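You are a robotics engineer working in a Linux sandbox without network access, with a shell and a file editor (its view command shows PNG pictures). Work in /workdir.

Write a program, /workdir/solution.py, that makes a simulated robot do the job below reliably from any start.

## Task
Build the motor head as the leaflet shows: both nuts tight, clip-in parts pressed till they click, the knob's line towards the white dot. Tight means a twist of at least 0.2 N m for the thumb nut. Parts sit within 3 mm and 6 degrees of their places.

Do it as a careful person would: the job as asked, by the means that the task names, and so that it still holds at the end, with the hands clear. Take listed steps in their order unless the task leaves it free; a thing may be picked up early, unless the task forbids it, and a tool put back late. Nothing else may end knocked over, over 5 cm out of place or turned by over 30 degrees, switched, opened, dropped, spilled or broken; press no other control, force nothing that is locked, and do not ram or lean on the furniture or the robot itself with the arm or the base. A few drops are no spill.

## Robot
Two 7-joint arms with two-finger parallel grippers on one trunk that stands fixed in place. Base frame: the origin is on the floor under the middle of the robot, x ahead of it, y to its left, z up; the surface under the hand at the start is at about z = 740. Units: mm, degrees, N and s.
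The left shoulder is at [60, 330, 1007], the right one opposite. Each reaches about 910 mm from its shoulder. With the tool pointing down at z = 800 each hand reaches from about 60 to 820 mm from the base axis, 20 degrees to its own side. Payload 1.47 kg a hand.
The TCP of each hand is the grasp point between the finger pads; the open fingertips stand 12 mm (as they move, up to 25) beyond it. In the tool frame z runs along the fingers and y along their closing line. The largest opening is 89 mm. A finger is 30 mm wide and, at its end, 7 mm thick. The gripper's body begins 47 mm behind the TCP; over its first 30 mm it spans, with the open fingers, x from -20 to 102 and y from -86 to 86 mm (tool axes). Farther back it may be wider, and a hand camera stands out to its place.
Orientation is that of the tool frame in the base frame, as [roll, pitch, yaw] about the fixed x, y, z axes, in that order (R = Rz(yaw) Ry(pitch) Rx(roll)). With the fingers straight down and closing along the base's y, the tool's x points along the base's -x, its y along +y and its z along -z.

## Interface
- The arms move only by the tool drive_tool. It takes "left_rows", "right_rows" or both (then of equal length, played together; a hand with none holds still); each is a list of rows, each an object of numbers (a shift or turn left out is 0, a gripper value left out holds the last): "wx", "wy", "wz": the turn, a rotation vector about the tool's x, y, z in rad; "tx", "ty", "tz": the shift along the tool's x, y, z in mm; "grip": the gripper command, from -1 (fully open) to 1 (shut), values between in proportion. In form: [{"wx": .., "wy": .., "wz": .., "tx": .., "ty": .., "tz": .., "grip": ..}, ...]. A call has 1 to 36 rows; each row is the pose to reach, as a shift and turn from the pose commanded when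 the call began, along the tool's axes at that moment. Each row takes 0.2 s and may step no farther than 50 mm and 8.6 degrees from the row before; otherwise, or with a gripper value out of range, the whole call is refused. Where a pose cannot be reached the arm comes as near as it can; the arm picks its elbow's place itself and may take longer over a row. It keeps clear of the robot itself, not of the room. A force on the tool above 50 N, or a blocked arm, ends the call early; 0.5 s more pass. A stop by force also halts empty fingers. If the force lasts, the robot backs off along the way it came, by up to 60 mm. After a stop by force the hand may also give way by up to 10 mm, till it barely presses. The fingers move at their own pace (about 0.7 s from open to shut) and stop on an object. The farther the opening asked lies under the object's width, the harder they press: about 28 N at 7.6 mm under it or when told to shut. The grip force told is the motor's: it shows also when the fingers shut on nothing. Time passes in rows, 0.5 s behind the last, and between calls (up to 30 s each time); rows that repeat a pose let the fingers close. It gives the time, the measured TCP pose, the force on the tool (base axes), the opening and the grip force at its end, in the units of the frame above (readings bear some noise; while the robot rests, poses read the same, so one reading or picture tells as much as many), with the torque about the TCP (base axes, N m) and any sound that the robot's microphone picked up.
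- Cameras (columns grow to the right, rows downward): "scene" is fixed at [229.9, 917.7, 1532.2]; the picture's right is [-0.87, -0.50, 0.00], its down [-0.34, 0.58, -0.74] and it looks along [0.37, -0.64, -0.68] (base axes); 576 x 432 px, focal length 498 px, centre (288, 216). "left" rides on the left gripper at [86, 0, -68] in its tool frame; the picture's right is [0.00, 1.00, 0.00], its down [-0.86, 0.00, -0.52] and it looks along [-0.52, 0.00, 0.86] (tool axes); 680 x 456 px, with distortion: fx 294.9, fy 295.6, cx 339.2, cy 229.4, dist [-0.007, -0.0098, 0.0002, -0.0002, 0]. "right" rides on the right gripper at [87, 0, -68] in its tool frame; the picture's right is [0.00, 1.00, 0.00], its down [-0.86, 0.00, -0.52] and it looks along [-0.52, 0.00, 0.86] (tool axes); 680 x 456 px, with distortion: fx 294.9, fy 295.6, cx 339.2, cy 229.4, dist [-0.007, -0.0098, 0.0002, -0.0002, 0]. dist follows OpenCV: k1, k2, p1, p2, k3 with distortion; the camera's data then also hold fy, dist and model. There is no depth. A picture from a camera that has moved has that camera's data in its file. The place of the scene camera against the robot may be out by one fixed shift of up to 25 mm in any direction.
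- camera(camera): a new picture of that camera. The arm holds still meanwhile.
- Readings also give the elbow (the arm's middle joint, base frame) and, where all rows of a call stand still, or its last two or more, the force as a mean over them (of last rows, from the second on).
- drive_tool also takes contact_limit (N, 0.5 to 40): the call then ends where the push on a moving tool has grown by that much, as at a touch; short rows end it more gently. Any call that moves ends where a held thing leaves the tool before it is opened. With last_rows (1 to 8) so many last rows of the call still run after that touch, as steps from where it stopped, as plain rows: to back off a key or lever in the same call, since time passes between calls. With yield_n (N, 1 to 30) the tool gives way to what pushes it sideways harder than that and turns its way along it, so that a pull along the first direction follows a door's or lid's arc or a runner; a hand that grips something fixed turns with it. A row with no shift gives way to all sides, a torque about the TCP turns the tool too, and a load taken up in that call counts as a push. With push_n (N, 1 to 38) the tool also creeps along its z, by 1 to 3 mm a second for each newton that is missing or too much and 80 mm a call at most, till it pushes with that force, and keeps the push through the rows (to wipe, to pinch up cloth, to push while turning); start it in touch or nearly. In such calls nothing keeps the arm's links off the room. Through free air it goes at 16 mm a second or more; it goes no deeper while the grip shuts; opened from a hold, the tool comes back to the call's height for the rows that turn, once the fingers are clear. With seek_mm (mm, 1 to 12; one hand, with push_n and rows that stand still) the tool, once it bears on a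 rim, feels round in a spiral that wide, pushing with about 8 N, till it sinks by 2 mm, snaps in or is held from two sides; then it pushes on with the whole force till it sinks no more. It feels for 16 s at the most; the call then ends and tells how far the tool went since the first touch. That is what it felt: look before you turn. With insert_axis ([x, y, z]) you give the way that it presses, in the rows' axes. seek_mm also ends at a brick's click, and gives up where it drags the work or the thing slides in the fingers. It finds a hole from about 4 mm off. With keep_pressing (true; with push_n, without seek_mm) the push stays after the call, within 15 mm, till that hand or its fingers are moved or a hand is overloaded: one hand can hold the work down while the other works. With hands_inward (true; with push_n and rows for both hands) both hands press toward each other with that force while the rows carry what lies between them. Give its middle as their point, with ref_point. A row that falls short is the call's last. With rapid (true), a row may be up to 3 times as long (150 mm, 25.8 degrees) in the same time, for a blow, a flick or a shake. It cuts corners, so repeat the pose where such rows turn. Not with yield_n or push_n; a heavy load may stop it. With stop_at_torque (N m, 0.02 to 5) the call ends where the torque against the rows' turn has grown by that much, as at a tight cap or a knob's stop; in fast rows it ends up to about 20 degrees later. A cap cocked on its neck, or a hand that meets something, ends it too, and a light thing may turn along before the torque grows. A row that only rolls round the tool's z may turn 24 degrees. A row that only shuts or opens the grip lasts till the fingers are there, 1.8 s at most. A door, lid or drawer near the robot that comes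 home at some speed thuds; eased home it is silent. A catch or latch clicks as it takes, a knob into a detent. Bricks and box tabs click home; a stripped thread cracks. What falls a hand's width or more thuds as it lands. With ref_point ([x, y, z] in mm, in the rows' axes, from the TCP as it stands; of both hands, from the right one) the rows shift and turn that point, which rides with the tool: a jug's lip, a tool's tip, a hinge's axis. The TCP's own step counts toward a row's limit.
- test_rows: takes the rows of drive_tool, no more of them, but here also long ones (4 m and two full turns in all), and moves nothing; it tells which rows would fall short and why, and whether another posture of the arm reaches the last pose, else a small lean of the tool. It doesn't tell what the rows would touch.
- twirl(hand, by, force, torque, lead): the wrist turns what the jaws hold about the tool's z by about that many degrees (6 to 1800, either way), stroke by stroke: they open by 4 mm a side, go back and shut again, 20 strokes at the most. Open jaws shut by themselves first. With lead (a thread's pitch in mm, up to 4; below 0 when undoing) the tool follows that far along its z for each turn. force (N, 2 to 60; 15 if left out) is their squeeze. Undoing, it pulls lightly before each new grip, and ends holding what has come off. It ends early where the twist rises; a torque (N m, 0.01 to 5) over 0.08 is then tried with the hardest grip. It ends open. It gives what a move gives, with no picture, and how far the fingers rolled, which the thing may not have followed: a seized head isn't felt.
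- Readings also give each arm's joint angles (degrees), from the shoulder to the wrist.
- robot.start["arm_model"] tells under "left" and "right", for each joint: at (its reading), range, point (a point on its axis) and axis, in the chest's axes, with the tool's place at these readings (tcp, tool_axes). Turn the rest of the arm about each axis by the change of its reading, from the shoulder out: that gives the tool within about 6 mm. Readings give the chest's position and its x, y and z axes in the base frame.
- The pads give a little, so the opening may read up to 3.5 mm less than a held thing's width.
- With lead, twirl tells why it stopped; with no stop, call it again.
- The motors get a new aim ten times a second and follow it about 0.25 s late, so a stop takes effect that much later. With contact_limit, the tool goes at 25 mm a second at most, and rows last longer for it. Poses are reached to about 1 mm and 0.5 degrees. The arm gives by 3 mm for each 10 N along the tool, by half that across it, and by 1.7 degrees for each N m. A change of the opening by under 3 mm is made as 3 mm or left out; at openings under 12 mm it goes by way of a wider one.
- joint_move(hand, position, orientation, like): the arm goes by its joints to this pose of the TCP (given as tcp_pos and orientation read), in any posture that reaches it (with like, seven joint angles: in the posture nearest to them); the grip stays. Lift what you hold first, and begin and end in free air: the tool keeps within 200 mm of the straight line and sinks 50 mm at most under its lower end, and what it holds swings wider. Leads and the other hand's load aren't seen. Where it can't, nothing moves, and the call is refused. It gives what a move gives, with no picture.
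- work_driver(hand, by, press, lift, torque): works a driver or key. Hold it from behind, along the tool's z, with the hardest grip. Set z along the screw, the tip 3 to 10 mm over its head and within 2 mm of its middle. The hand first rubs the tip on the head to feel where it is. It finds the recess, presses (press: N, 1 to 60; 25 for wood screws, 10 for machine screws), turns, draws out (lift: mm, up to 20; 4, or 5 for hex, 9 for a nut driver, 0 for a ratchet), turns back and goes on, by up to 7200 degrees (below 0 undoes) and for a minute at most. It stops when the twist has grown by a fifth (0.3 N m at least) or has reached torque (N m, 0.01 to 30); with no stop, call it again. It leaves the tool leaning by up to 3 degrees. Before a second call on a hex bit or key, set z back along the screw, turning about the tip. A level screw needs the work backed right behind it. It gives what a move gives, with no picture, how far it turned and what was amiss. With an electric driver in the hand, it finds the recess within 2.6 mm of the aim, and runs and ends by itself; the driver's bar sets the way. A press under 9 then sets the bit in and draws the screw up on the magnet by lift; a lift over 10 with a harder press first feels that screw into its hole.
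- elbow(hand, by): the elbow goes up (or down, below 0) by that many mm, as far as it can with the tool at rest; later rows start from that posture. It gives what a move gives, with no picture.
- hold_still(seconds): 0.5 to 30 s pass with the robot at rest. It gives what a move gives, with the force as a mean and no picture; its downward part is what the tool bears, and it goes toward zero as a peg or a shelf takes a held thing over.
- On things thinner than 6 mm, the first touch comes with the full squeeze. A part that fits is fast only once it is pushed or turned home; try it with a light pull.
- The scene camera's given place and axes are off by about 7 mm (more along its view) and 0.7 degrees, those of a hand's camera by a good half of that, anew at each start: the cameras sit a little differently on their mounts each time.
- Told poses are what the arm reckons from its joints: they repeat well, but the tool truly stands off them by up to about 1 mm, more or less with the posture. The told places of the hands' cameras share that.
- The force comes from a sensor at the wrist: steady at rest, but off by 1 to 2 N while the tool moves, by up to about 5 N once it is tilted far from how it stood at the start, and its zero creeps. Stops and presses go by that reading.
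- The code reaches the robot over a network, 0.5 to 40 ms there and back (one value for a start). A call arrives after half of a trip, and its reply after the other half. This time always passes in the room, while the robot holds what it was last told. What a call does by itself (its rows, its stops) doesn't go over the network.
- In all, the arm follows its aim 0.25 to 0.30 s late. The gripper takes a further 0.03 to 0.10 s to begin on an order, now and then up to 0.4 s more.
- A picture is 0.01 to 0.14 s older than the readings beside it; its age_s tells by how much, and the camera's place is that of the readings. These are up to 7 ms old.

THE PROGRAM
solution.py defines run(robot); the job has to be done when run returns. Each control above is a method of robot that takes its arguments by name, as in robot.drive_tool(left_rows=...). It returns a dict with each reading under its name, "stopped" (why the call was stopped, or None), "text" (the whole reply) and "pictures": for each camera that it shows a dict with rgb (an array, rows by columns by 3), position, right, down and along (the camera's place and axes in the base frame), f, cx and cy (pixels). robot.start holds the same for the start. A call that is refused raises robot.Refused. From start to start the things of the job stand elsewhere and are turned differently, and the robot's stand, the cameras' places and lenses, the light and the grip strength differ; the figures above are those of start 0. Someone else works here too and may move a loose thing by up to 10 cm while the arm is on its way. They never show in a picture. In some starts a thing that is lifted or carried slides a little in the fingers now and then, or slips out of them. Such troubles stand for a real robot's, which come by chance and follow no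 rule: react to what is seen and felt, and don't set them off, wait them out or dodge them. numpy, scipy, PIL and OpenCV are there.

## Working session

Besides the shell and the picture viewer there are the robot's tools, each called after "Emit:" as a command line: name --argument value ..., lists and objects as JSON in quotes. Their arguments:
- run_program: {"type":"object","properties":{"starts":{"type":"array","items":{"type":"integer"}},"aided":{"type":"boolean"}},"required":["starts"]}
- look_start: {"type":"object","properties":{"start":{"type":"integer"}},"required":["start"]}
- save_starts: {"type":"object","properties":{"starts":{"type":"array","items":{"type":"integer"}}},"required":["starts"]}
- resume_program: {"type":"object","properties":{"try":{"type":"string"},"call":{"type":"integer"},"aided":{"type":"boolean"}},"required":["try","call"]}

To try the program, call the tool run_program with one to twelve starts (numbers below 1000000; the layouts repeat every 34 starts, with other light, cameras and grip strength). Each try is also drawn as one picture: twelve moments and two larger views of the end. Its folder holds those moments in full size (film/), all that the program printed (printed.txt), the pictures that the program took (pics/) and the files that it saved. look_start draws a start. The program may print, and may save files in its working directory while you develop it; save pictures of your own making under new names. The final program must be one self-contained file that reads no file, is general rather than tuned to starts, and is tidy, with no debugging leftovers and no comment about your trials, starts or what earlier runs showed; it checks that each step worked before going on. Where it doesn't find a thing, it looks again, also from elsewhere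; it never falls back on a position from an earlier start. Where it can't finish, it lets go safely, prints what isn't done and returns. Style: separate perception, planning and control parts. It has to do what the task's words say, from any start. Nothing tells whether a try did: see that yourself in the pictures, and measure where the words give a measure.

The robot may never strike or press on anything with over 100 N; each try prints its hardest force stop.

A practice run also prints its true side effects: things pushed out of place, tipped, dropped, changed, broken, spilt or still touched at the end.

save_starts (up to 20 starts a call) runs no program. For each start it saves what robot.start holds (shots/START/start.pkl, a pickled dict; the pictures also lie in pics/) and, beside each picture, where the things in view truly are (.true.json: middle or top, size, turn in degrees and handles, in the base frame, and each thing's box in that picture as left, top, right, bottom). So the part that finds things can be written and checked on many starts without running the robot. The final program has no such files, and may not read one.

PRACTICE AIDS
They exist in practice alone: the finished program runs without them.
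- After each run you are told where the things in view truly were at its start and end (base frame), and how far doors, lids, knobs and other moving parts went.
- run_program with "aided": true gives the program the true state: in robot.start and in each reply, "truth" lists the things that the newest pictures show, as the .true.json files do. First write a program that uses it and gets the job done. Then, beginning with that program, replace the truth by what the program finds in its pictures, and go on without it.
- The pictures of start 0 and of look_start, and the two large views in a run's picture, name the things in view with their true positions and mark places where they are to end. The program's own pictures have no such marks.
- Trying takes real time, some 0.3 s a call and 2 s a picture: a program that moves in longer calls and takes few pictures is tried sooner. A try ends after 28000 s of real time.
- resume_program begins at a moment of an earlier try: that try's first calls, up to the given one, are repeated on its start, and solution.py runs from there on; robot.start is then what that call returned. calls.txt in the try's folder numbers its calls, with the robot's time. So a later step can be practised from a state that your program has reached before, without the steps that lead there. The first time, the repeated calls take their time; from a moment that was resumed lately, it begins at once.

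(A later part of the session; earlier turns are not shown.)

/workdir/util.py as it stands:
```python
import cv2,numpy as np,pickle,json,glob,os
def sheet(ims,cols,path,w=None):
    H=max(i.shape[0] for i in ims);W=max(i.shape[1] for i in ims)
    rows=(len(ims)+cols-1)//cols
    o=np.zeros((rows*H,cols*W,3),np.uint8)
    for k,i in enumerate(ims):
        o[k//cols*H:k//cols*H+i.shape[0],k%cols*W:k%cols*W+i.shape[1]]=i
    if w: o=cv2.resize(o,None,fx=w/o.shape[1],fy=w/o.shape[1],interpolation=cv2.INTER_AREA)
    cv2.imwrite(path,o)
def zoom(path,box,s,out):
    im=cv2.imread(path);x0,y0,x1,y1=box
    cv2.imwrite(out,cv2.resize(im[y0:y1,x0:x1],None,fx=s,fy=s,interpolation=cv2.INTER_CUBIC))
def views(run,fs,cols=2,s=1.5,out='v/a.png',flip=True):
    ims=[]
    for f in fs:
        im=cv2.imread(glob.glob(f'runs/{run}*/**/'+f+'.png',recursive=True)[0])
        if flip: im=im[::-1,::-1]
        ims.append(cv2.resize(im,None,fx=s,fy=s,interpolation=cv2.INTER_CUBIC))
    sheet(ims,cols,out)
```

```bash
cd /workdir && cat src/30_perception.py | head -330
```

```text
# ======================================================================================
# Perception
# ======================================================================================

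COARSE = 2  # pixels of a picture to one of its backdrop, each way
FARTHEST = 980  # how far ahead of the robot things are looked for


def likelihoods():
    """Log of the chance that a surface of each colour (rows) is labelled with each colour (columns)."""
    chances = np.full((PRINT + 1, ANY + 1), 0.01)
    for colour in (ORANGE, RED, YELLOW, GREEN, BLUE, NAVY):
        chances[colour, [colour, BLACK]] = 0.85, 0.03
    neutrals = [WHITE, GREY, SLATE, BLACK]
    chances[WHITE, neutrals] = 0.55, 0.3, 0.06, 0.01
    chances[GREY, neutrals] = 0.04, 0.5, 0.33, 0.04
    chances[SLATE, neutrals] = 0.01, 0.08, 0.62, 0.2
    chances[BLACK, neutrals] = 0.005, 0.02, 0.3, 0.6
    chances[TABLE, [TABLE, ANY, *neutrals]] = 0.88, 0.02, 0.01, 0.015, 0.02, 0.02
    chances[[ANY, PRINT]] = 0.025
    chances[ANY, [TABLE, ANY, *neutrals]] = 0.14, 0.1, 0.12, 0.16, 0.16, 0.16
    chances[PRINT, [TABLE, ANY, *neutrals]] = 0.02, 0.04, 0.42, 0.22, 0.09, 0.06
    chances[[BLUE, NAVY, NAVY, ORANGE], [NAVY, BLUE, BLACK, RED]] = 0.06, 0.06, 0.1, 0.03
    return np.log(chances).astype(np.float32)


LIKELIHOOD = likelihoods()


def hue_saturation_value(image):
    hue, saturation, value = cv2.split(cv2.cvtColor(image.astype(np.float32), cv2.COLOR_RGB2HSV))
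    return (hue + 30) % 360 - 30, saturation, value


def label_colours(image, table_tone):
    """Names the colour of each pixel, after balancing the picture by the table's known tone."""
    hue, saturation, value = hue_saturation_value(image * (140, 110, 90) / table_tone)
    labels = np.select([value > 215, value > 125, value > 60], [WHITE, GREY, SLATE], BLACK)
    tinted = (saturation > 0.22) & (value * saturation > 14)
    labels[tinted] = ANY
    for colour, low, high, least in ((TABLE, 12, 36, 0), (ORANGE, 13, 35, 0.58), (RED, -20, 13, 0.48),
                                     (YELLOW, 35, 72, 0.45), (GREEN, 80, 160, 0.3), (BLUE, 195, 225, 0.42),
                                     (NAVY, 225, 265, 0.3)):
        labels[tinted & (hue > low) & (hue <= high) & (saturation > least)] = colour
    labels[(labels == ORANGE) & (value < 75)] = TABLE
    return labels.astype(np.int8)


@dataclass(eq=False)
class Camera:
    """What has been learnt of a hand's camera: how it sits against its told place, and how the table looks in it."""
    offset: np.ndarray = field(default_factory=lambda: np.eye(4))
    pivot: np.ndarray = field(default_factory=lambda: np.zeros(3))
    table_tone: np.ndarray = field(default_factory=lambda: np.array([140.0, 110.0, 90.0]))


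class View:
    """One picture of a hand's camera, freed of distortion, with what is known to be in it."""

    def __init__(self, picture, camera, hand):
        self.camera, self.hand = camera, hand
        axes = np.stack([picture["right"], picture["down"], picture["along"]], 1)
        self.told = pose(Rotation.from_matrix(axes).as_matrix(), picture["position"])
        self.focal = np.array([picture["f"], picture.get("fy", picture["f"])], np.float32)
        self.middle = np.array([picture["cx"], picture["cy"]], np.float32) - 0.5
        lens = np.array([[self.focal[0], 0, self.middle[0]], [0, self.focal[1], self.middle[1]], [0, 0, 1]])
        self.size = np.array(picture["rgb"].shape[1::-1])
        maps = cv2.initUndistortRectifyMap(lens, np.asarray(picture.get("dist", np.zeros(5)), float), None, lens,
                                           tuple(self.size), cv2.CV_32FC1)
        straight = cv2.remap(picture["rgb"].astype(np.float32), *maps, cv2.INTER_CUBIC, borderMode=cv2.BORDER_REPLICATE)
        self.image = cv2.GaussianBlur(np.clip(straight, 0, 255), (0, 0), 0.6)
        small = cv2.resize(self.image, tuple(self.size // COARSE), interpolation=cv2.INTER_AREA)
        hue, saturation, value = hue_saturation_value(small)
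        brown = (hue > 15) & (hue < 42) & (saturation > 0.22) & (saturation < 0.58) & (value > 60)
        if brown.mean() > 0.06:
            camera.table_tone = np.median(small[brown], 0)
        self.colours = label_colours(small, camera.table_tone)
        self.stage([], None)

    @property
    def pose(self):
        return self.told @ self.camera.offset

    @property
    def eye(self):
        return self.pose[:3, 3]

    def project(self, points):
        """Pixels of points, and whether they are in the picture."""
        return self.pixels_of(moved(inverse(self.pose), points))

    def pixels_of(self, local):
        depth = np.maximum(local[..., 2], 1)
        u, v = (local[..., k] / depth * self.focal[k] + self.middle[k] for k in (0, 1))
        return np.stack([u, v], -1), (depth > 15) & (u > 3) & (v > 3) & (u < self.size[0] - 4) & (v < self.size[1] - 4)

    def rays(self, low, high):
        """The lines of sight through a window of the backdrop."""
        cells = np.stack(np.meshgrid(np.arange(low[0], high[0]), np.arange(low[1], high[1])), -1)
        flat = ((cells + 0.5) * COARSE - 0.5 - self.middle) / self.focal
        return unit(np.concatenate([flat, np.ones_like(flat[..., :1])], -1)) @ self.pose[:3, :3].T

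    def stage(self, things, table):
        """Makes the backdrop anew: the depth, the owner and the colour of what is known at each pixel."""
        shape = self.colours.shape
        self.depth, self.owner = np.full(shape, np.inf, np.float32), np.zeros(shape, np.int64)
        self.shown = np.full(shape, ANY, np.int8)
        if table is not None:
            rays = self.rays((0, 0), shape[::-1])
            ground = self.eye + rays * (TABLE_TOP - self.eye[2]) / np.minimum(rays[..., 2:], -1e-3)
            self.shown[table.inset(ground) > 0] = TABLE
        for thing in [self.hand, *things]:
            self.paint(thing)

    def paint(self, thing):
        """Adds a thing to the backdrop."""
        back, to_camera = inverse(thing.pose), inverse(self.pose) @ thing.pose
        eye = moved(back, self.eye)
        for solid in thing.kind.shape.solids:
            local = moved(to_camera, solid.hull_points())
            if local[:, 2].max() < 15 or (thing is self.hand and solid.clearance(eye) < 10):
                continue
            pixels = (local[:, :2] / np.maximum(local[:, 2:], 5) * self.focal + self.middle) / COARSE
            low, high = (np.clip(p, 0, self.size // COARSE).astype(int) for p in (pixels.min(0), pixels.max(0) + 1))
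            if (high <= low).any():
                continue
            rays = self.rays(low, high).reshape(-1, 3) @ back[:3, :3].T
            depth = solid.hit(eye, np.where(np.abs(rays) < 1e-9, 1e-9, rays)).reshape((high - low)[::-1])
            window = np.s_[low[1]:high[1], low[0]:high[0]]
            nearer = depth < self.depth[window]
            self.depth[window][nearer], self.owner[window][nearer] = depth[nearer], id(thing)
            self.shown[window][nearer] = solid.colour

    def cell(self, pixels):
        """Indices into the backdrop."""
        return tuple(np.clip((pixels[..., k] + 0.5) / COARSE, 0, int(self.size[k]) // COARSE - 1).astype(int) for k in (1, 0))

    def hidden(self, pixels, ranges, thing=None):
        """Whether something else stands before points at these pixels and distances."""
        cell = self.cell(pixels)
        return (self.depth[cell] < ranges - 2) & (self.owner[cell] != id(thing))

    def gain(self, colour, pixels):
        """How much better a colour explains pixels than the backdrop does."""
        cell = self.cell(pixels)
        return LIKELIHOOD[colour, self.colours[cell]] - LIKELIHOOD[self.shown[cell], self.colours[cell]]

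    def sample(self, pixels):
        pixels = pixels.astype(np.float32)
        return cv2.remap(self.image, pixels[..., 0], pixels[..., 1], cv2.INTER_LINEAR, borderMode=cv2.BORDER_REPLICATE)


@dataclass
class Table:
    """The table's top as a rectangle."""
    low: np.ndarray
    high: np.ndarray

    def inset(self, points):
        """How far points lie inside its edges, seen from above."""
        return np.minimum(points[..., :2] - self.low, self.high - points[..., :2]).min(-1)


def ground_grid(low, high, spacing, height):
    xs, ys = (np.arange(a, b + spacing / 2, spacing) for a, b in zip(low, high))
    return np.stack(np.broadcast_arrays(xs[:, None], ys[None], height), -1)


def find_table(views):
    """Finds the table's borders as long straight edges in its plane, on which the pictures agree."""
    grid = ground_grid((200, -800), (1300, 1200), 4, TABLE_TOP)
    steps = []
    for view in views:
        pixels, seen = view.project(grid)
        tones = np.where((seen & ~view.hidden(pixels, np.inf))[..., None], np.log(view.sample(pixels) + 10), np.nan)
        steps.append([np.abs(np.roll(tones, 1, axis) - np.roll(tones, -1, axis)).max(2) for axis in (0, 1)])
    steps = np.array(steps, np.float32)
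    borne_out = (steps > 0.05).sum(0) > 0.6 * np.isfinite(steps).sum(0)
    xs, ys = grid[:, 0, 0], grid[0, :, 1]
    across = borne_out[0][:, (ys > -350) & (ys < 750)].mean(1)
    front, back = (xs[side > max(0.35, 0.8 * side.max())] for side in (across * (xs < 500), across * (xs > 950)))
    along = ndimage.uniform_filter1d(borne_out[1][(xs > 450) & (xs < 900)].mean(0), 3)
    right = ys[(along + np.interp(ys + TABLE_WIDTH, ys, along, right=-1)).argmax()]
    return Table(np.array([front.max(initial=xs[0]) - 3, right]), np.array([back.min(initial=xs[-1]), right + TABLE_WIDTH]))


# ---- Fitting by edges ----

def find_edges(view, thing, reach):
    """Pairs the thing's edges with those of a picture, within about that many pixels.

    Gives the points, the pixels that each moves per mm of shift, how far off the picture's edge is, and a weight.
    """
    shape, eye = thing.kind.shape, view.eye
    if not view.project(moved(thing.pose, shape.hull))[1].any():
        return None
    local_eye = moved(inverse(thing.pose), eye)
    points, tangents, probes, _, outline = shape.contours(local_eye)
    points, tangents = moved(thing.pose, points), tangents @ thing.pose[:3, :3].T
    pixels, seen = view.project(points)
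    ranges = np.linalg.norm(points - eye, axis=1)
    for nudge in ((0, 0), (3, 0), (-3, 0), (0, 3), (0, -3)):
        seen &= ~view.hidden(pixels + nudge, ranges - 2 * any(nudge), thing)
    seen[seen] = ~np.isfinite(shape.hit(probes[seen], unit(local_eye - probes[seen])))
    if seen.sum() < 4:
        return None
    points, tangents, pixels, outline = points[seen], tangents[seen], pixels[seen], outline[seen]
    along = unit(view.project(points + 0.3 * tangents)[0] - pixels)
    across = np.stack([-along[:, 1], along[:, 0]], 1)
    gains = np.stack([dot(view.project(points + 0.1 * axis)[0] - pixels, across) / 0.1 for axis in (X, Y, Z)], 1)
    steps = np.arange(-np.ceil(2.5 * reach) - 1, np.ceil(2.5 * reach) + 1.1, 0.5)
    line = pixels[:, None] + steps[:, None] * across[:, None]
    profile = sum(view.sample(line + k * along[:, None]) for k in (-1.2, 0, 1.2)) / 3
    slope, steps = np.linalg.norm(profile[:, 2:] - profile[:, :-2], axis=2), steps[1:-1]
    peaks = (slope[:, 1:-1] >= slope[:, 2:]) & (slope[:, 1:-1] > slope[:, :-2])
    merit = np.sqrt(slope[:, 1:-1]) * peaks * np.exp(-0.5 * (steps[1:-1] / reach) ** 2)
    rows, best = np.arange(len(merit)), merit.argmax(1) + 1
    before, peak, after = (slope[rows, best + k] for k in (-1, 0, 1))
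    offsets = steps[best] + 0.25 * (before - after) / np.minimum(before - 2 * peak + after, -1e-6)
    weights = np.clip((peak - 3) / 15, 0, 1) * (merit.max(1) > 0) * np.where(outline, 1, 0.6)
    return points, gains, offsets, weights


FIXED = np.zeros((6, 6))
PLANAR = np.diag([10, 10, 0, 0, 0, 0.15])
FREE = np.diag([5, 5, 5, 0.08, 0.08, 0.15])


def fit_edges(things, views, freedom=PLANAR, reaches=(3, 2, 1.5, 1, 1), camera_freedom=FIXED):
    """Moves things, and cameras on their mounts, till the things' edges lie on those of the pictures.

    The columns of a freedom are the shifts and turns that may be made, each of its likely size.
    Gives for each thing the share of its edges that the pictures bear out.
    """
    cameras = list(dict.fromkeys(view.camera for view in views))
    starts = {item: 6 * k for k, item in enumerate([*things, *cameras])}
    total = np.zeros(6 * len(starts))
    for reach in reaches:
        normal, pull, support = np.eye(len(total)), -total, {thing: [0.0, 6.0] for thing in things}
        for view, thing in itertools.product(views, things):
            found = find_edges(view, thing, reach)
            if found is None:
                continue
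            points, gains, offsets, weights = found
            support[thing][0] += ((np.abs(offsets) < 1.2) & (weights > 0.1)).sum()
            support[thing][1] += len(offsets)
            axes, pivot = view.pose[:3, :3], moved(view.pose, view.camera.pivot)
            rows = np.c_[np.c_[gains, np.cross(points - thing.centre, gains)] @ freedom,
                         -np.c_[gains @ axes, np.cross(points - pivot, gains) @ axes] @ camera_freedom]
            index = np.r_[starts[thing] + np.arange(6), starts[view.camera] + np.arange(6)]
            weighted = rows * (weights / (1 + (offsets / (0.6 * reach)) ** 2) / reach ** 2)[:, None]
            normal[np.ix_(index, index)] += weighted.T @ rows
            pull[index] += weighted.T @ offsets
        step = np.linalg.solve(normal, pull)
        total = total + step
        for thing in things:
            thing.pose = twisted(thing.pose, freedom @ step[starts[thing]:][:6], thing.centre)
        for camera in cameras:
            camera.offset = camera.offset @ twisted(np.eye(4), camera_freedom @ step[starts[camera]:][:6], camera.pivot)
    return [support[thing][0] / support[thing][1] for thing in things]


def calibrate_by_fingers(views):
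    """Finds how a camera sits from its own open fingertips, in several pictures of that camera."""
    view = copy.copy(views[0])
    view.image, view.depth = np.mean([v.image for v in views], 0), np.full_like(view.depth, np.inf)
    tips, camera = Thing(fingertip_kind(), view.hand.pose), view.camera
    to_camera = inverse(view.told) @ tips.pose
    eye, shape = moved(inverse(to_camera), np.zeros(3)), tips.kind.shape
    points, _, probes, _, outline = shape.contours(eye)
    points = moved(to_camera, points[outline & ~np.isfinite(shape.hit(probes, unit(eye - probes)))])
    inside = moved(to_camera, shape.points[::12])
    shifts = np.array(list(itertools.product(np.arange(-14, 14.1), repeat=3)))[:, None]
    grey = np.log(view.image.mean(2) + 15)
    slope = cv2.GaussianBlur(np.hypot(*np.gradient(grey)), (0, 0), 1.5)

    def mean_at(layer, samples):
        pixels = np.clip(view.pixels_of(samples - shifts)[0].round().astype(int), 0, view.size - 1)
        return layer[pixels[..., 1], pixels[..., 0]].mean(1)
    best = shifts[(8 * mean_at(slope, points) - mean_at(grey, inside[::4])).argmax(), 0]
    camera.offset, camera.pivot = shift(*best), points.mean(0) - best
    fit_edges([tips], [view], FIXED, (3, 2, 1.5, 1, 1), np.diag([2, 2, 2, 0, 0, 0.008]))


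# ---- Finding by colour ----

@functools.lru_cache(maxsize=None)
def colour_samples(kind, count=160):
    """Points of a kind's surface, its rarer colours favoured: points, normals, colours and areas."""
    shape = kind.shape
    colours = np.array([solid.colour for solid in shape.solids])[shape.owner]
    chance = np.bincount(colours)[colours] ** -0.6
    marks = (np.arange(count) + np.arange(count) * 0.618 % 1) / count
    chosen = np.searchsorted(np.cumsum(chance) / chance.sum(), marks)
    areas = shape.spacing ** 2 * chance.sum() / (count * chance[chosen])
    return shape.points[chosen].astype(np.float32), shape.normals[chosen].astype(np.float32), colours[chosen], areas


def colour_gain(kind, poses, views, count=160):
    """For each pose of a kind, how much better than the backdrop it explains the pictures, and how many pixels."""
    points, normals, colours, areas = colour_samples(kind, count)
    gains, covered = np.zeros(len(poses)), np.zeros(len(poses))
    for view in views:
        local = (inverse(view.pose) @ poses).astype(np.float32)
        centres = local[:, :3, :3] @ kind.shape.centre + local[:, :3, 3]
        rows = (np.abs(centres[:, :2]) < centres[:, 2:] * view.size / 2 / view.focal + 1.5 * kind.shape.radius).all(1)
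        if not rows.any():
            continue
        axes = local[rows, :3, :3].transpose(0, 2, 1)
        spots = points @ axes + local[rows, None, :3, 3]
        pixels, seen = view.pixels_of(spots)
        seen &= ~view.hidden(pixels, np.sqrt(dot(spots, spots)))
        facing = np.maximum(-dot(normals @ axes, spots), 0) / np.maximum(spots[..., 2], 15) ** 3
        weights = seen * areas * facing * view.focal.prod()
        gains[rows] += dot(weights, view.gain(colours, pixels))
        covered[rows] += weights.sum(1)
    return gains, covered


def likely_spots(kind, views, low, high, count):
    """The places on the table over which most pictures show a kind's colour, yet unexplained."""
    rest = kind.resting(kind.rests[0])
    hull = moved(rest, kind.shape.hull)
    size = np.sort(np.ptp(hull, axis=0)[:2]) @ (0.75, 0.25)
    spacing = max(size / 8, 3)
    grid = ground_grid(low, high, spacing, hull[:, 2].mean())
    votes, weights = np.zeros(grid.shape[:2]), np.full(grid.shape[:2], 0.5)
    for view in views:
```

```bash
cd /workdir && cat src/30_perception.py | tail -n +331; cat dev.py; cat t_plan.py
```

```text
        pixels, seen = view.project(grid)
        seen &= ~view.hidden(pixels, np.linalg.norm(grid - view.eye, axis=2))
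        votes += seen * np.maximum(view.gain(kind.colour, pixels), -1.5)
        weights += seen
    mass = np.maximum(votes / weights, 0) ** 2
    score, spots, reach = ndimage.gaussian_filter(mass, 0.3 * size / spacing), [], kind.shape.radius + 4
    least = max(0.03, 0.04 * score.max())
    while len(spots) < count and score.max() > least:
        peak = spot = grid[np.unravel_index(score.argmax(), score.shape)]
        for _ in range(3):
            near = np.linalg.norm(grid - spot, axis=2) < reach
            spot = np.average(grid[near], 0, mass[near] + 1e-9)
        score *= np.interp(np.linalg.norm(grid - peak, axis=2) / reach, (0.6, 0.7, 1.5, 2), (0, 0.3, 0.6, 1))
        if all(np.linalg.norm(spot - other) > 0.4 * reach for other in spots):
            spots.append(spot)
    return spots


def planar_poses(states):
    """Poses from rows of (x, y, heading)."""
    poses = np.tile(np.eye(4), (len(states), 1, 1))
    cosine, sine = np.cos(np.radians(states[:, 2])), np.sin(np.radians(states[:, 2]))
    poses[:, 0, 0], poses[:, 0, 1], poses[:, 1, 0], poses[:, 1, 1] = cosine, -sine, sine, cosine
    poses[:, :2, 3] = states[:, :2]
    return poses


def climb(kind, views, plane, rest, headings, stride):
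    """The pose that best explains the colours, sliding and turning a kind in a plane from each of some headings."""
    states = np.array([(0, 0, angle) for angle in headings], float)
    steps, moves = np.tile([stride, stride, 12.0], (len(states), 1)), np.vstack([np.zeros(3), np.eye(3), -np.eye(3)])
    for kept, samples in [(24, 120)] * 4 + [(10, 250)] * 3 + [(4, 600)] * 4 + [(1, 1500)] * 4:
        states, steps = states[:kept], steps[:kept]
        trials = planar_poses((states[:, None] + moves * steps[:, None]).reshape(-1, 3))
        gains = colour_gain(kind, plane @ trials @ rest, views, samples)[0].reshape(-1, len(moves))
        rise = np.maximum(gains[:, 1:] - gains[:, :1], 0)
        move = (rise * (rise > 0.3 * rise.max(1, keepdims=True)) > 0) @ moves[1:]
        order = np.argsort(-gains.max(1))
        states, steps = (states + move * steps)[order], (steps * np.where(move != 0, 0.9, 0.65))[order]
    return plane @ planar_poses(states[:1])[0] @ rest


def face_pointer(thing, views):
    """Turns an upright thing about its axis till its y axis lies under the bright line on its top."""
    angles = np.arange(0, 360, 2.0)
    spokes = np.stack([-np.sin(np.radians(angles)), np.cos(np.radians(angles)), 0 * angles], 1)
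    points = moved(thing.pose, np.arange(4, 12.1, 2)[:, None, None] * spokes + thing.kind.shape.high[2] * Z)
    profile = np.zeros(len(angles))
    for view in views:
        pixels, seen = view.project(points)
        ranges = np.linalg.norm(points - view.eye, axis=2)
        if (seen & ~view.hidden(pixels, ranges, thing)).all():
            brightness = view.sample(pixels).mean((0, 2))
            profile += (brightness / np.median(brightness) - 1) * (200 / ranges.mean()) ** 2
    if profile.max() > 0:
        bright = np.maximum(profile - 0.5 * profile.max(), 0) * (spokes @ spokes[profile.argmax()] > 0.85)
        thing.pose = thing.pose @ turn(Z, heading(bright @ spokes) - 90)


@dataclass(eq=False)
class Finding:
    """A thing as the pictures suggest it, with the gain over the backdrop and the share of its edges seen."""
    thing: Thing
    gain: float
    pixels: float
    support: float

    @property
    def quality(self):
        unseen = self.thing.kind.shape.radius ** 2
        return (self.gain + 3 * self.support * self.pixels) / (self.pixels + 0.5 * unseen)

    @property
    def weight(self):
        return self.gain * (1 + self.support)

    @property
    def credible(self):
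        return self.quality > 2.5 and self.support > 0.35


def judge(thing, views, rare=False, freedom=PLANAR, reaches=(4, 3, 2, 1.5, 1)):
    """Fits a supposed thing to the pictures' edges and tells how well it explains them."""
    support = fit_edges([thing], views, freedom, reaches)[0]
    if thing.kind is KNOB and lean(thing.pose) < 30:
        face_pointer(thing, views)
    gain, pixels = (value[0] for value in colour_gain(thing.kind, thing.pose[None], views, 1500))
    return Finding(thing, gain - (0.15 * abs(gain) if rare else 0), pixels, support)


def best_turned(thing, views):
    """The thing turned where it is to the other heading that best explains the colours."""
    angles = np.arange(4, 357, 2) if lean(thing.pose) < 45 and thing.kind.shape.radius > 120 else [180]
    poses = np.array([twisted(thing.pose, np.r_[np.zeros(5), np.radians(a)], thing.centre) for a in angles])
    return Thing(thing.kind, poses[colour_gain(thing.kind, poses, views, 1500)[0].argmax()])


def loosened(finding, views):
    """The finding, or a tilted one if that fits better: a part may lean on another, or over the table's edge."""
    thing = Thing(finding.thing.kind, finding.thing.pose)
    if finding.support > 0.72 or thing.kind.shape.radius > 100 or len(views) < 2:
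        return finding
    along = thing.pose[:3, 2 if lean(thing.pose) > 45 else 0]
    for quarter in (0, 90):
        plane = shift(*thing.centre) @ turn(Z, heading(along) + quarter) @ turn(X, 90)
        thing.pose = climb(thing.kind, views, plane, inverse(plane) @ thing.pose, (0, -15, 15), 3)
    tilted = judge(thing, views, freedom=FREE)
    on_top = moved(thing.pose, thing.kind.shape.hull)[:, 2].min() < TABLE_TOP + 4
    return tilted if on_top and tilted.support > finding.support + 0.12 and tilted.gain > finding.gain else finding


def overlap(thing, others):
    """The share of a thing's surface that lies inside other things."""
    points = moved(thing.pose, colour_samples(thing.kind)[0])
    return float(np.mean(clearance(points, others) < -2))


def examine(kind, views, spot, rare):
    """The likeliest of the usual or the rare ways in which a kind may lie near a spot."""
    poses = []
    for rest in kind.rare_rests if rare else kind.rests:
        span = 360 if abs(rest[2, 2]) < 0.99 else 360 / (kind.order or 360)
        headings = np.arange(0, span, 15 if kind.shape.radius > 100 else 30)
        poses.append(climb(kind, views, shift(*spot[:2]), kind.resting(rest), headings, 0.22 * kind.shape.radius))
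    gains, findings = colour_gain(kind, np.array(poses).reshape(-1, 4, 4), views, 600)[0], []
    for way in np.flatnonzero(gains >= 0.6 * gains.max(initial=1)):
        findings.append(judge(Thing(kind, poses[way]), views, rare))
        if kind.order == 1 or lean(poses[way]) > 45 and not kind.reversible:
            findings.append(judge(best_turned(findings[-1].thing, views), views, rare))
    return findings


def search(kind, views, others, low, high, places=(), count=5):
    """Looks for a kind within a rectangle of the table and at given places; gives the best finding, if any."""
    findings = [judge(Thing(kind, place), views, freedom=0.01 * PLANAR, reaches=(1.5, 1)) for place in places]
    for rare, spot in itertools.product((False, True), likely_spots(kind, views, low, high, count)):
        if not any(f.support > (0.65 if rare else 0.8) and f.quality > 4 for f in findings):
            findings += [f for f in examine(kind, views, spot, rare) if overlap(f.thing, others) < 0.2]
    if not findings:
        return None
    best = max(findings, key=lambda f: f.quality)
    rivals = [f for f in findings if np.linalg.norm(f.thing.centre - best.thing.centre) < kind.shape.radius]
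    return loosened(max(rivals, key=lambda f: f.weight), views)


class World:
    """What is known of the table and the things on it."""

    def __init__(self):
        self.cameras = {"left": Camera(), "right": Camera()}
        self.table, self.things, self.seats = None, [], {}

    def of(self, kind):
        return [thing for thing in self.things if thing.kind is kind]

    def others(self, *left_out):
        return [thing for thing in self.things if thing not in left_out]

    def stage(self, views, *left_out):
        for view in views:
            view.stage(self.others(*left_out), self.table)

    def nests(self, kind):
        return [rack.pose @ place for rack in self.of(RACK) for held, place in NESTS if held is kind]

    def missing(self):
        wanted = LANDMARKS + SMALL_PARTS
        return [kind for k, kind in enumerate(wanted) if wanted[:k + 1].count(kind) > len(self.of(kind))]

    def add(self, thing, views):
        found = [thing] + ([Thing(LEAFLET_FOOT, thing.pose @ FOOT_UNDER_LEAFLET)] if thing.kind is LEAFLET else [])
        self.things += found
        for view, new in itertools.product(views, found):
            view.paint(new)

    def find(self, kinds, views, strict=True):
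        """Looks for kinds all over the table and adds those that it finds."""
        self.stage(views)
        for kind in kinds:
            finding = search(kind, views, self.things, self.table.low, np.minimum(self.table.high, (FARTHEST, np.inf)),
                             self.nests(kind), 2 if kind.shape.radius > 100 else 5)
            trace("find", kind.name, finding)
            if finding and (finding.credible or not strict):
                self.add(finding.thing, views)

    def calibrate(self, views, reaches):
        self.stage(views)
        sharp = [thing for thing in self.things if thing.kind not in (LEAFLET, LEAFLET_FOOT, MOTOR)]
        fit_edges(sharp, views, PLANAR, reaches, np.diag([0.15, 0.15, 0.15, 0.008, 0.008, 0.008]))

    def survey(self, views):
        """Finds the table and all things, and how the cameras sit, from pictures of the whole table."""
        for camera in self.cameras.values():
            calibrate_by_fingers([view for view in views if view.camera is camera])
        self.stage(views)
        self.table = find_table(views)
        self.find(LANDMARKS, views, strict=False)
        self.calibrate(views, (4, 3, 2, 1.5, 1))
        self.things = self.of(LEAFLET) + self.of(LEAFLET_FOOT)
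        self.find(self.missing(), views)
        self.calibrate(views, (1.5, 1))
        self.find(self.missing(), views)

    def place(self, thing, new_pose):
        """Notes a thing's pose; what has been built moves as one."""
        built = [*self.seats, *self.of(DECK)]
        change = new_pose @ inverse(thing.pose)
        for other in built if thing in built else [thing]:
            other.pose = change @ other.pose

    def track(self, thing, views):
        """Fits a thing to fresh pictures near its known place; False if they don't show it there."""
        self.stage(views, thing)
        plane = shift(*thing.centre)
        findings = [judge(Thing(thing.kind, thing.pose), views, reaches=(5, 3, 2, 1.5, 1, 1))]
        if findings[0].support < 0.7:
            start = climb(thing.kind, views, plane, inverse(plane) @ thing.pose, (0,), 4)
            findings.append(judge(Thing(thing.kind, start), views))
        best = max(findings, key=lambda f: f.support + 0.1 * f.quality)
        trace("track", thing, best, views)
        if best.credible:
            self.place(thing, best.thing.pose)
        return best.credible

    def seen_in_hand(self, part, view):
        """The part as a picture shows it between the fingers, where it can only slide and turn in the pads' plane."""
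        self.stage([view], part)
        axes = view.hand.pose[:3, :3]
        freedom = np.kron(np.eye(2), axes) @ np.diag([2, 0.4, 2, 0.004, 0.05, 0.004])
        if part.kind.order == 1 and part.kind.grips[0].headings > 1:
            freedom[3:, 5] = 0.05 * part.pose[:3, 2]
        plane = pose(axes, part.centre) @ turn(X, 90)
        slid = climb(part.kind, [view], plane, inverse(plane) @ part.pose, (0, -15, 15), 2)
        kept, other = (judge(Thing(part.kind, start), [view], freedom=freedom) for start in (part.pose, slid))
        trace("hand", part, kept, other, view)
        return other if other.support > kept.support + 0.12 else kept
"""dev: loads src modules + helpers"""
import os;os.environ['OMP_NUM_THREADS']='1';os.environ['OPENBLAS_NUM_THREADS']='1'
import glob,pickle,time,sys
LOG=[]
def trace(*a): LOG.append(a)
for _f in sorted(glob.glob('/workdir/src/*.py')): exec(compile(open(_f).read(),_f,'exec'))
from util import sheet
cv2.setNumThreads(1)
np.set_printoptions(precision=2,suppress=True,linewidth=170)
NAMES={'head deck':DECK,'motor gasket':GASKET,'built motor':MOTOR,'motor mount':MOUNT,'exhaust filter':FILTER,'head cover':COVER,'air filter pad':PAD,'silencer block':SILENCER,'cord post':POST,'speed board':BOARD,'round capacitor':CAPACITOR,'square relay':RELAY,'thumb nut':NUT,'red rocker':ROCKER,'pilot lens':LAMP,'speed knob':KNOB}
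def survey(start,W=None):
    mounts=(W or World()).cameras;V=[]
    for f in sorted(glob.glob(f'/workdir/runs/01[234]_start{start}/s??.pkl')):
        p=pickle.load(open(f,'rb'));V.append(View(p,mounts[p['hand']],Thing(hand_kind(round(p['width'])),pose(p['tool'][1],p['tool'][0]))))
    return V,mounts,p['truth']
def overlay(v,things,s=1.5,hand=False):
    im=cv2.resize(v.image.astype(np.uint8)[...,::-1],None,fx=s,fy=s,interpolation=cv2.INTER_CUBIC)
    for t in list(things)+([v.hand] if hand else []):
        f=find_edges(v,t,1)
        if f is None: continue
        for p in (v.project(f[0])[0]+.5)*s-.5: cv2.circle(im,(int(p[0]*8),int(p[1]*8)),5,(255,255,0),-1,cv2.LINE_AA,3)
    return im
def crop(v,t,size=300,things=None):
    uv=v.project(moved(t.pose,t.kind.shape.hull))[0];lo,hi=uv.min(0),uv.max(0);c=(lo+hi)/2;h=min((hi-lo).max()*.62+4,340)
    M=np.array([[2*h/size,0,c[0]-h],[0,2*h/size,c[1]-h]],'f');im=cv2.warpAffine(v.image.astype(np.uint8),M,(size,size),flags=cv2.INTER_CUBIC|cv2.WARP_INVERSE_MAP)[...,::-1].copy()
    for tt in things or [t]:
        f=find_edges(v,tt,1)
        if f is not None:
            for p in (v.project(f[0])[0]-c+h)*size/2/h: cv2.circle(im,(int(p[0]*8),int(p[1]*8)),6,(255,255,0),-1,cv2.LINE_AA,3)
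    return im
KINDS={k.name:k for k in list(globals().values()) if isinstance(k,Kind)}
def load(st,views=True):
    W=World();c,t,th=pickle.load(open(f'/workdir/worlds/{st}.pkl','rb'))
    for h in c: W.cameras[h].offset,W.cameras[h].pivot=c[h]
    W.table=Table(*t);W.things=[Thing(KINDS[n],p) for n,p in th]
    if not views: return W
    V,_,truth=survey(st,W);return W,V,truth
def best_views(V,p,n=3,thing=None):
    c=[v for v in V if v.project(np.array(p,float))[1] and v.owner[v.cell(v.project(np.array(p,float))[0])]!=id(v.hand)]
    return sorted(c,key=lambda v:np.linalg.norm(v.eye-p))[:n]
def restore(d):
    W=World()
    for h,c in d['cams'].items(): W.cameras[h].offset,W.cameras[h].pivot,W.cameras[h].table_tone=c
    if d['table']: W.table=Table(*d['table'])
    for n,p,s in d['things']:
        W.things.append(Thing(KINDS[n],p))
        if s is not None: W.seats[W.things[-1]]=s
    return W
def rundir(r): return sorted(glob.glob('/workdir/runs/'+r+'*'))[0]
def shot(r,n,W=None):
    d=pickle.load(open(rundir(r)+'/c%04d.pkl'%n,'rb'));W=W or restore(d['world']);p=dict(d['pic']);p['rgb']=cv2.imdecode(p['rgb'],1)
    return W,View(p,W.cameras[d['hand']],Thing(hand_kind(d['opening']),d['tool'])),d
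def step(r,n): return restore(pickle.load(open(rundir(r)+'/step%02d.pkl'%n,'rb')))
def first_views(r,W):
    return [shot(r,int(f[-8:-4]),W)[1] for f in sorted(glob.glob(rundir(r)+'/c0*.pkl'))[:13]]
from dev import *
def simulate(st,only=None):
    W=load(st,False);done=[];out=[]
    for kind,base,seat in STEPS:
        b=W.of(base)[0];goal=b.pose@seat
        part=min([t for t in W.of(kind) if t not in done],key=lambda t:np.linalg.norm(t.centre-goal[:3,3]))
        s='';t=time.time()
        for k in range(4 if not only or kind.name in only else 0):
            tr=plan_transfer(W,part,goal)
            if tr is None: s+=' FAIL';break
            s+=' %s%d(%d>%d w%d g%.0f)'%(tr.hand[0],tr.cost,180-lean(tr.take)+.5,180-lean(tr.put)+.5,tr.grasps.grip.width,tr.gap)
            part.pose=tr.put@inverse(tr.take)@part.pose
            if tr.goal.entry: break
        if s: out.append('%s%s %.0fs'%(kind.name.split()[-1],s,time.time()-t))
        part.pose=goal;done.append(part)
    print(st,'; '.join(out),flush=True)
only=[a for a in sys.argv[1:] if not a.isdigit()]
for st in sys.argv[1:]:
    if st.isdigit(): simulate(int(st),only)
```

```bash
cd /workdir; ls; ls runs; ls v
```

```text
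base.py
build.py
cal.pkl
dev.py
devtail.py
exp1.py
exp2.py
exp3.py
exp4.py
exph.py
fit12.pkl
kin.py
meas.py
mfit.py
pics
py
runs
shots
show.sh
solution.py
src
start0
sweep.py
t_plan.py
t_survey.py
util.py
v
worlds
003_start0
004_start0
005_start0
006_start2
007_start16
008_start16
009_start0
010_start0
011_start0
012_start34
012_start35
012_start36
012_start37
012_start38
012_start39
012_start40
012_start41
012_start42
012_start43
012_start44
012_start45
013_start46
013_start47
013_start48
013_start49
013_start50
013_start51
013_start52
013_start53
013_start54
013_start55
013_start56
014_start57
014_start58
014_start59
014_start60
014_start61
014_start62
014_start63
014_start64
014_start65
014_start66
014_start67
015_start36
015_start37
015_start38
016_start36
017_start36
018_start36
019_start36
020_start36
021_start36
021_start38
a.png
```

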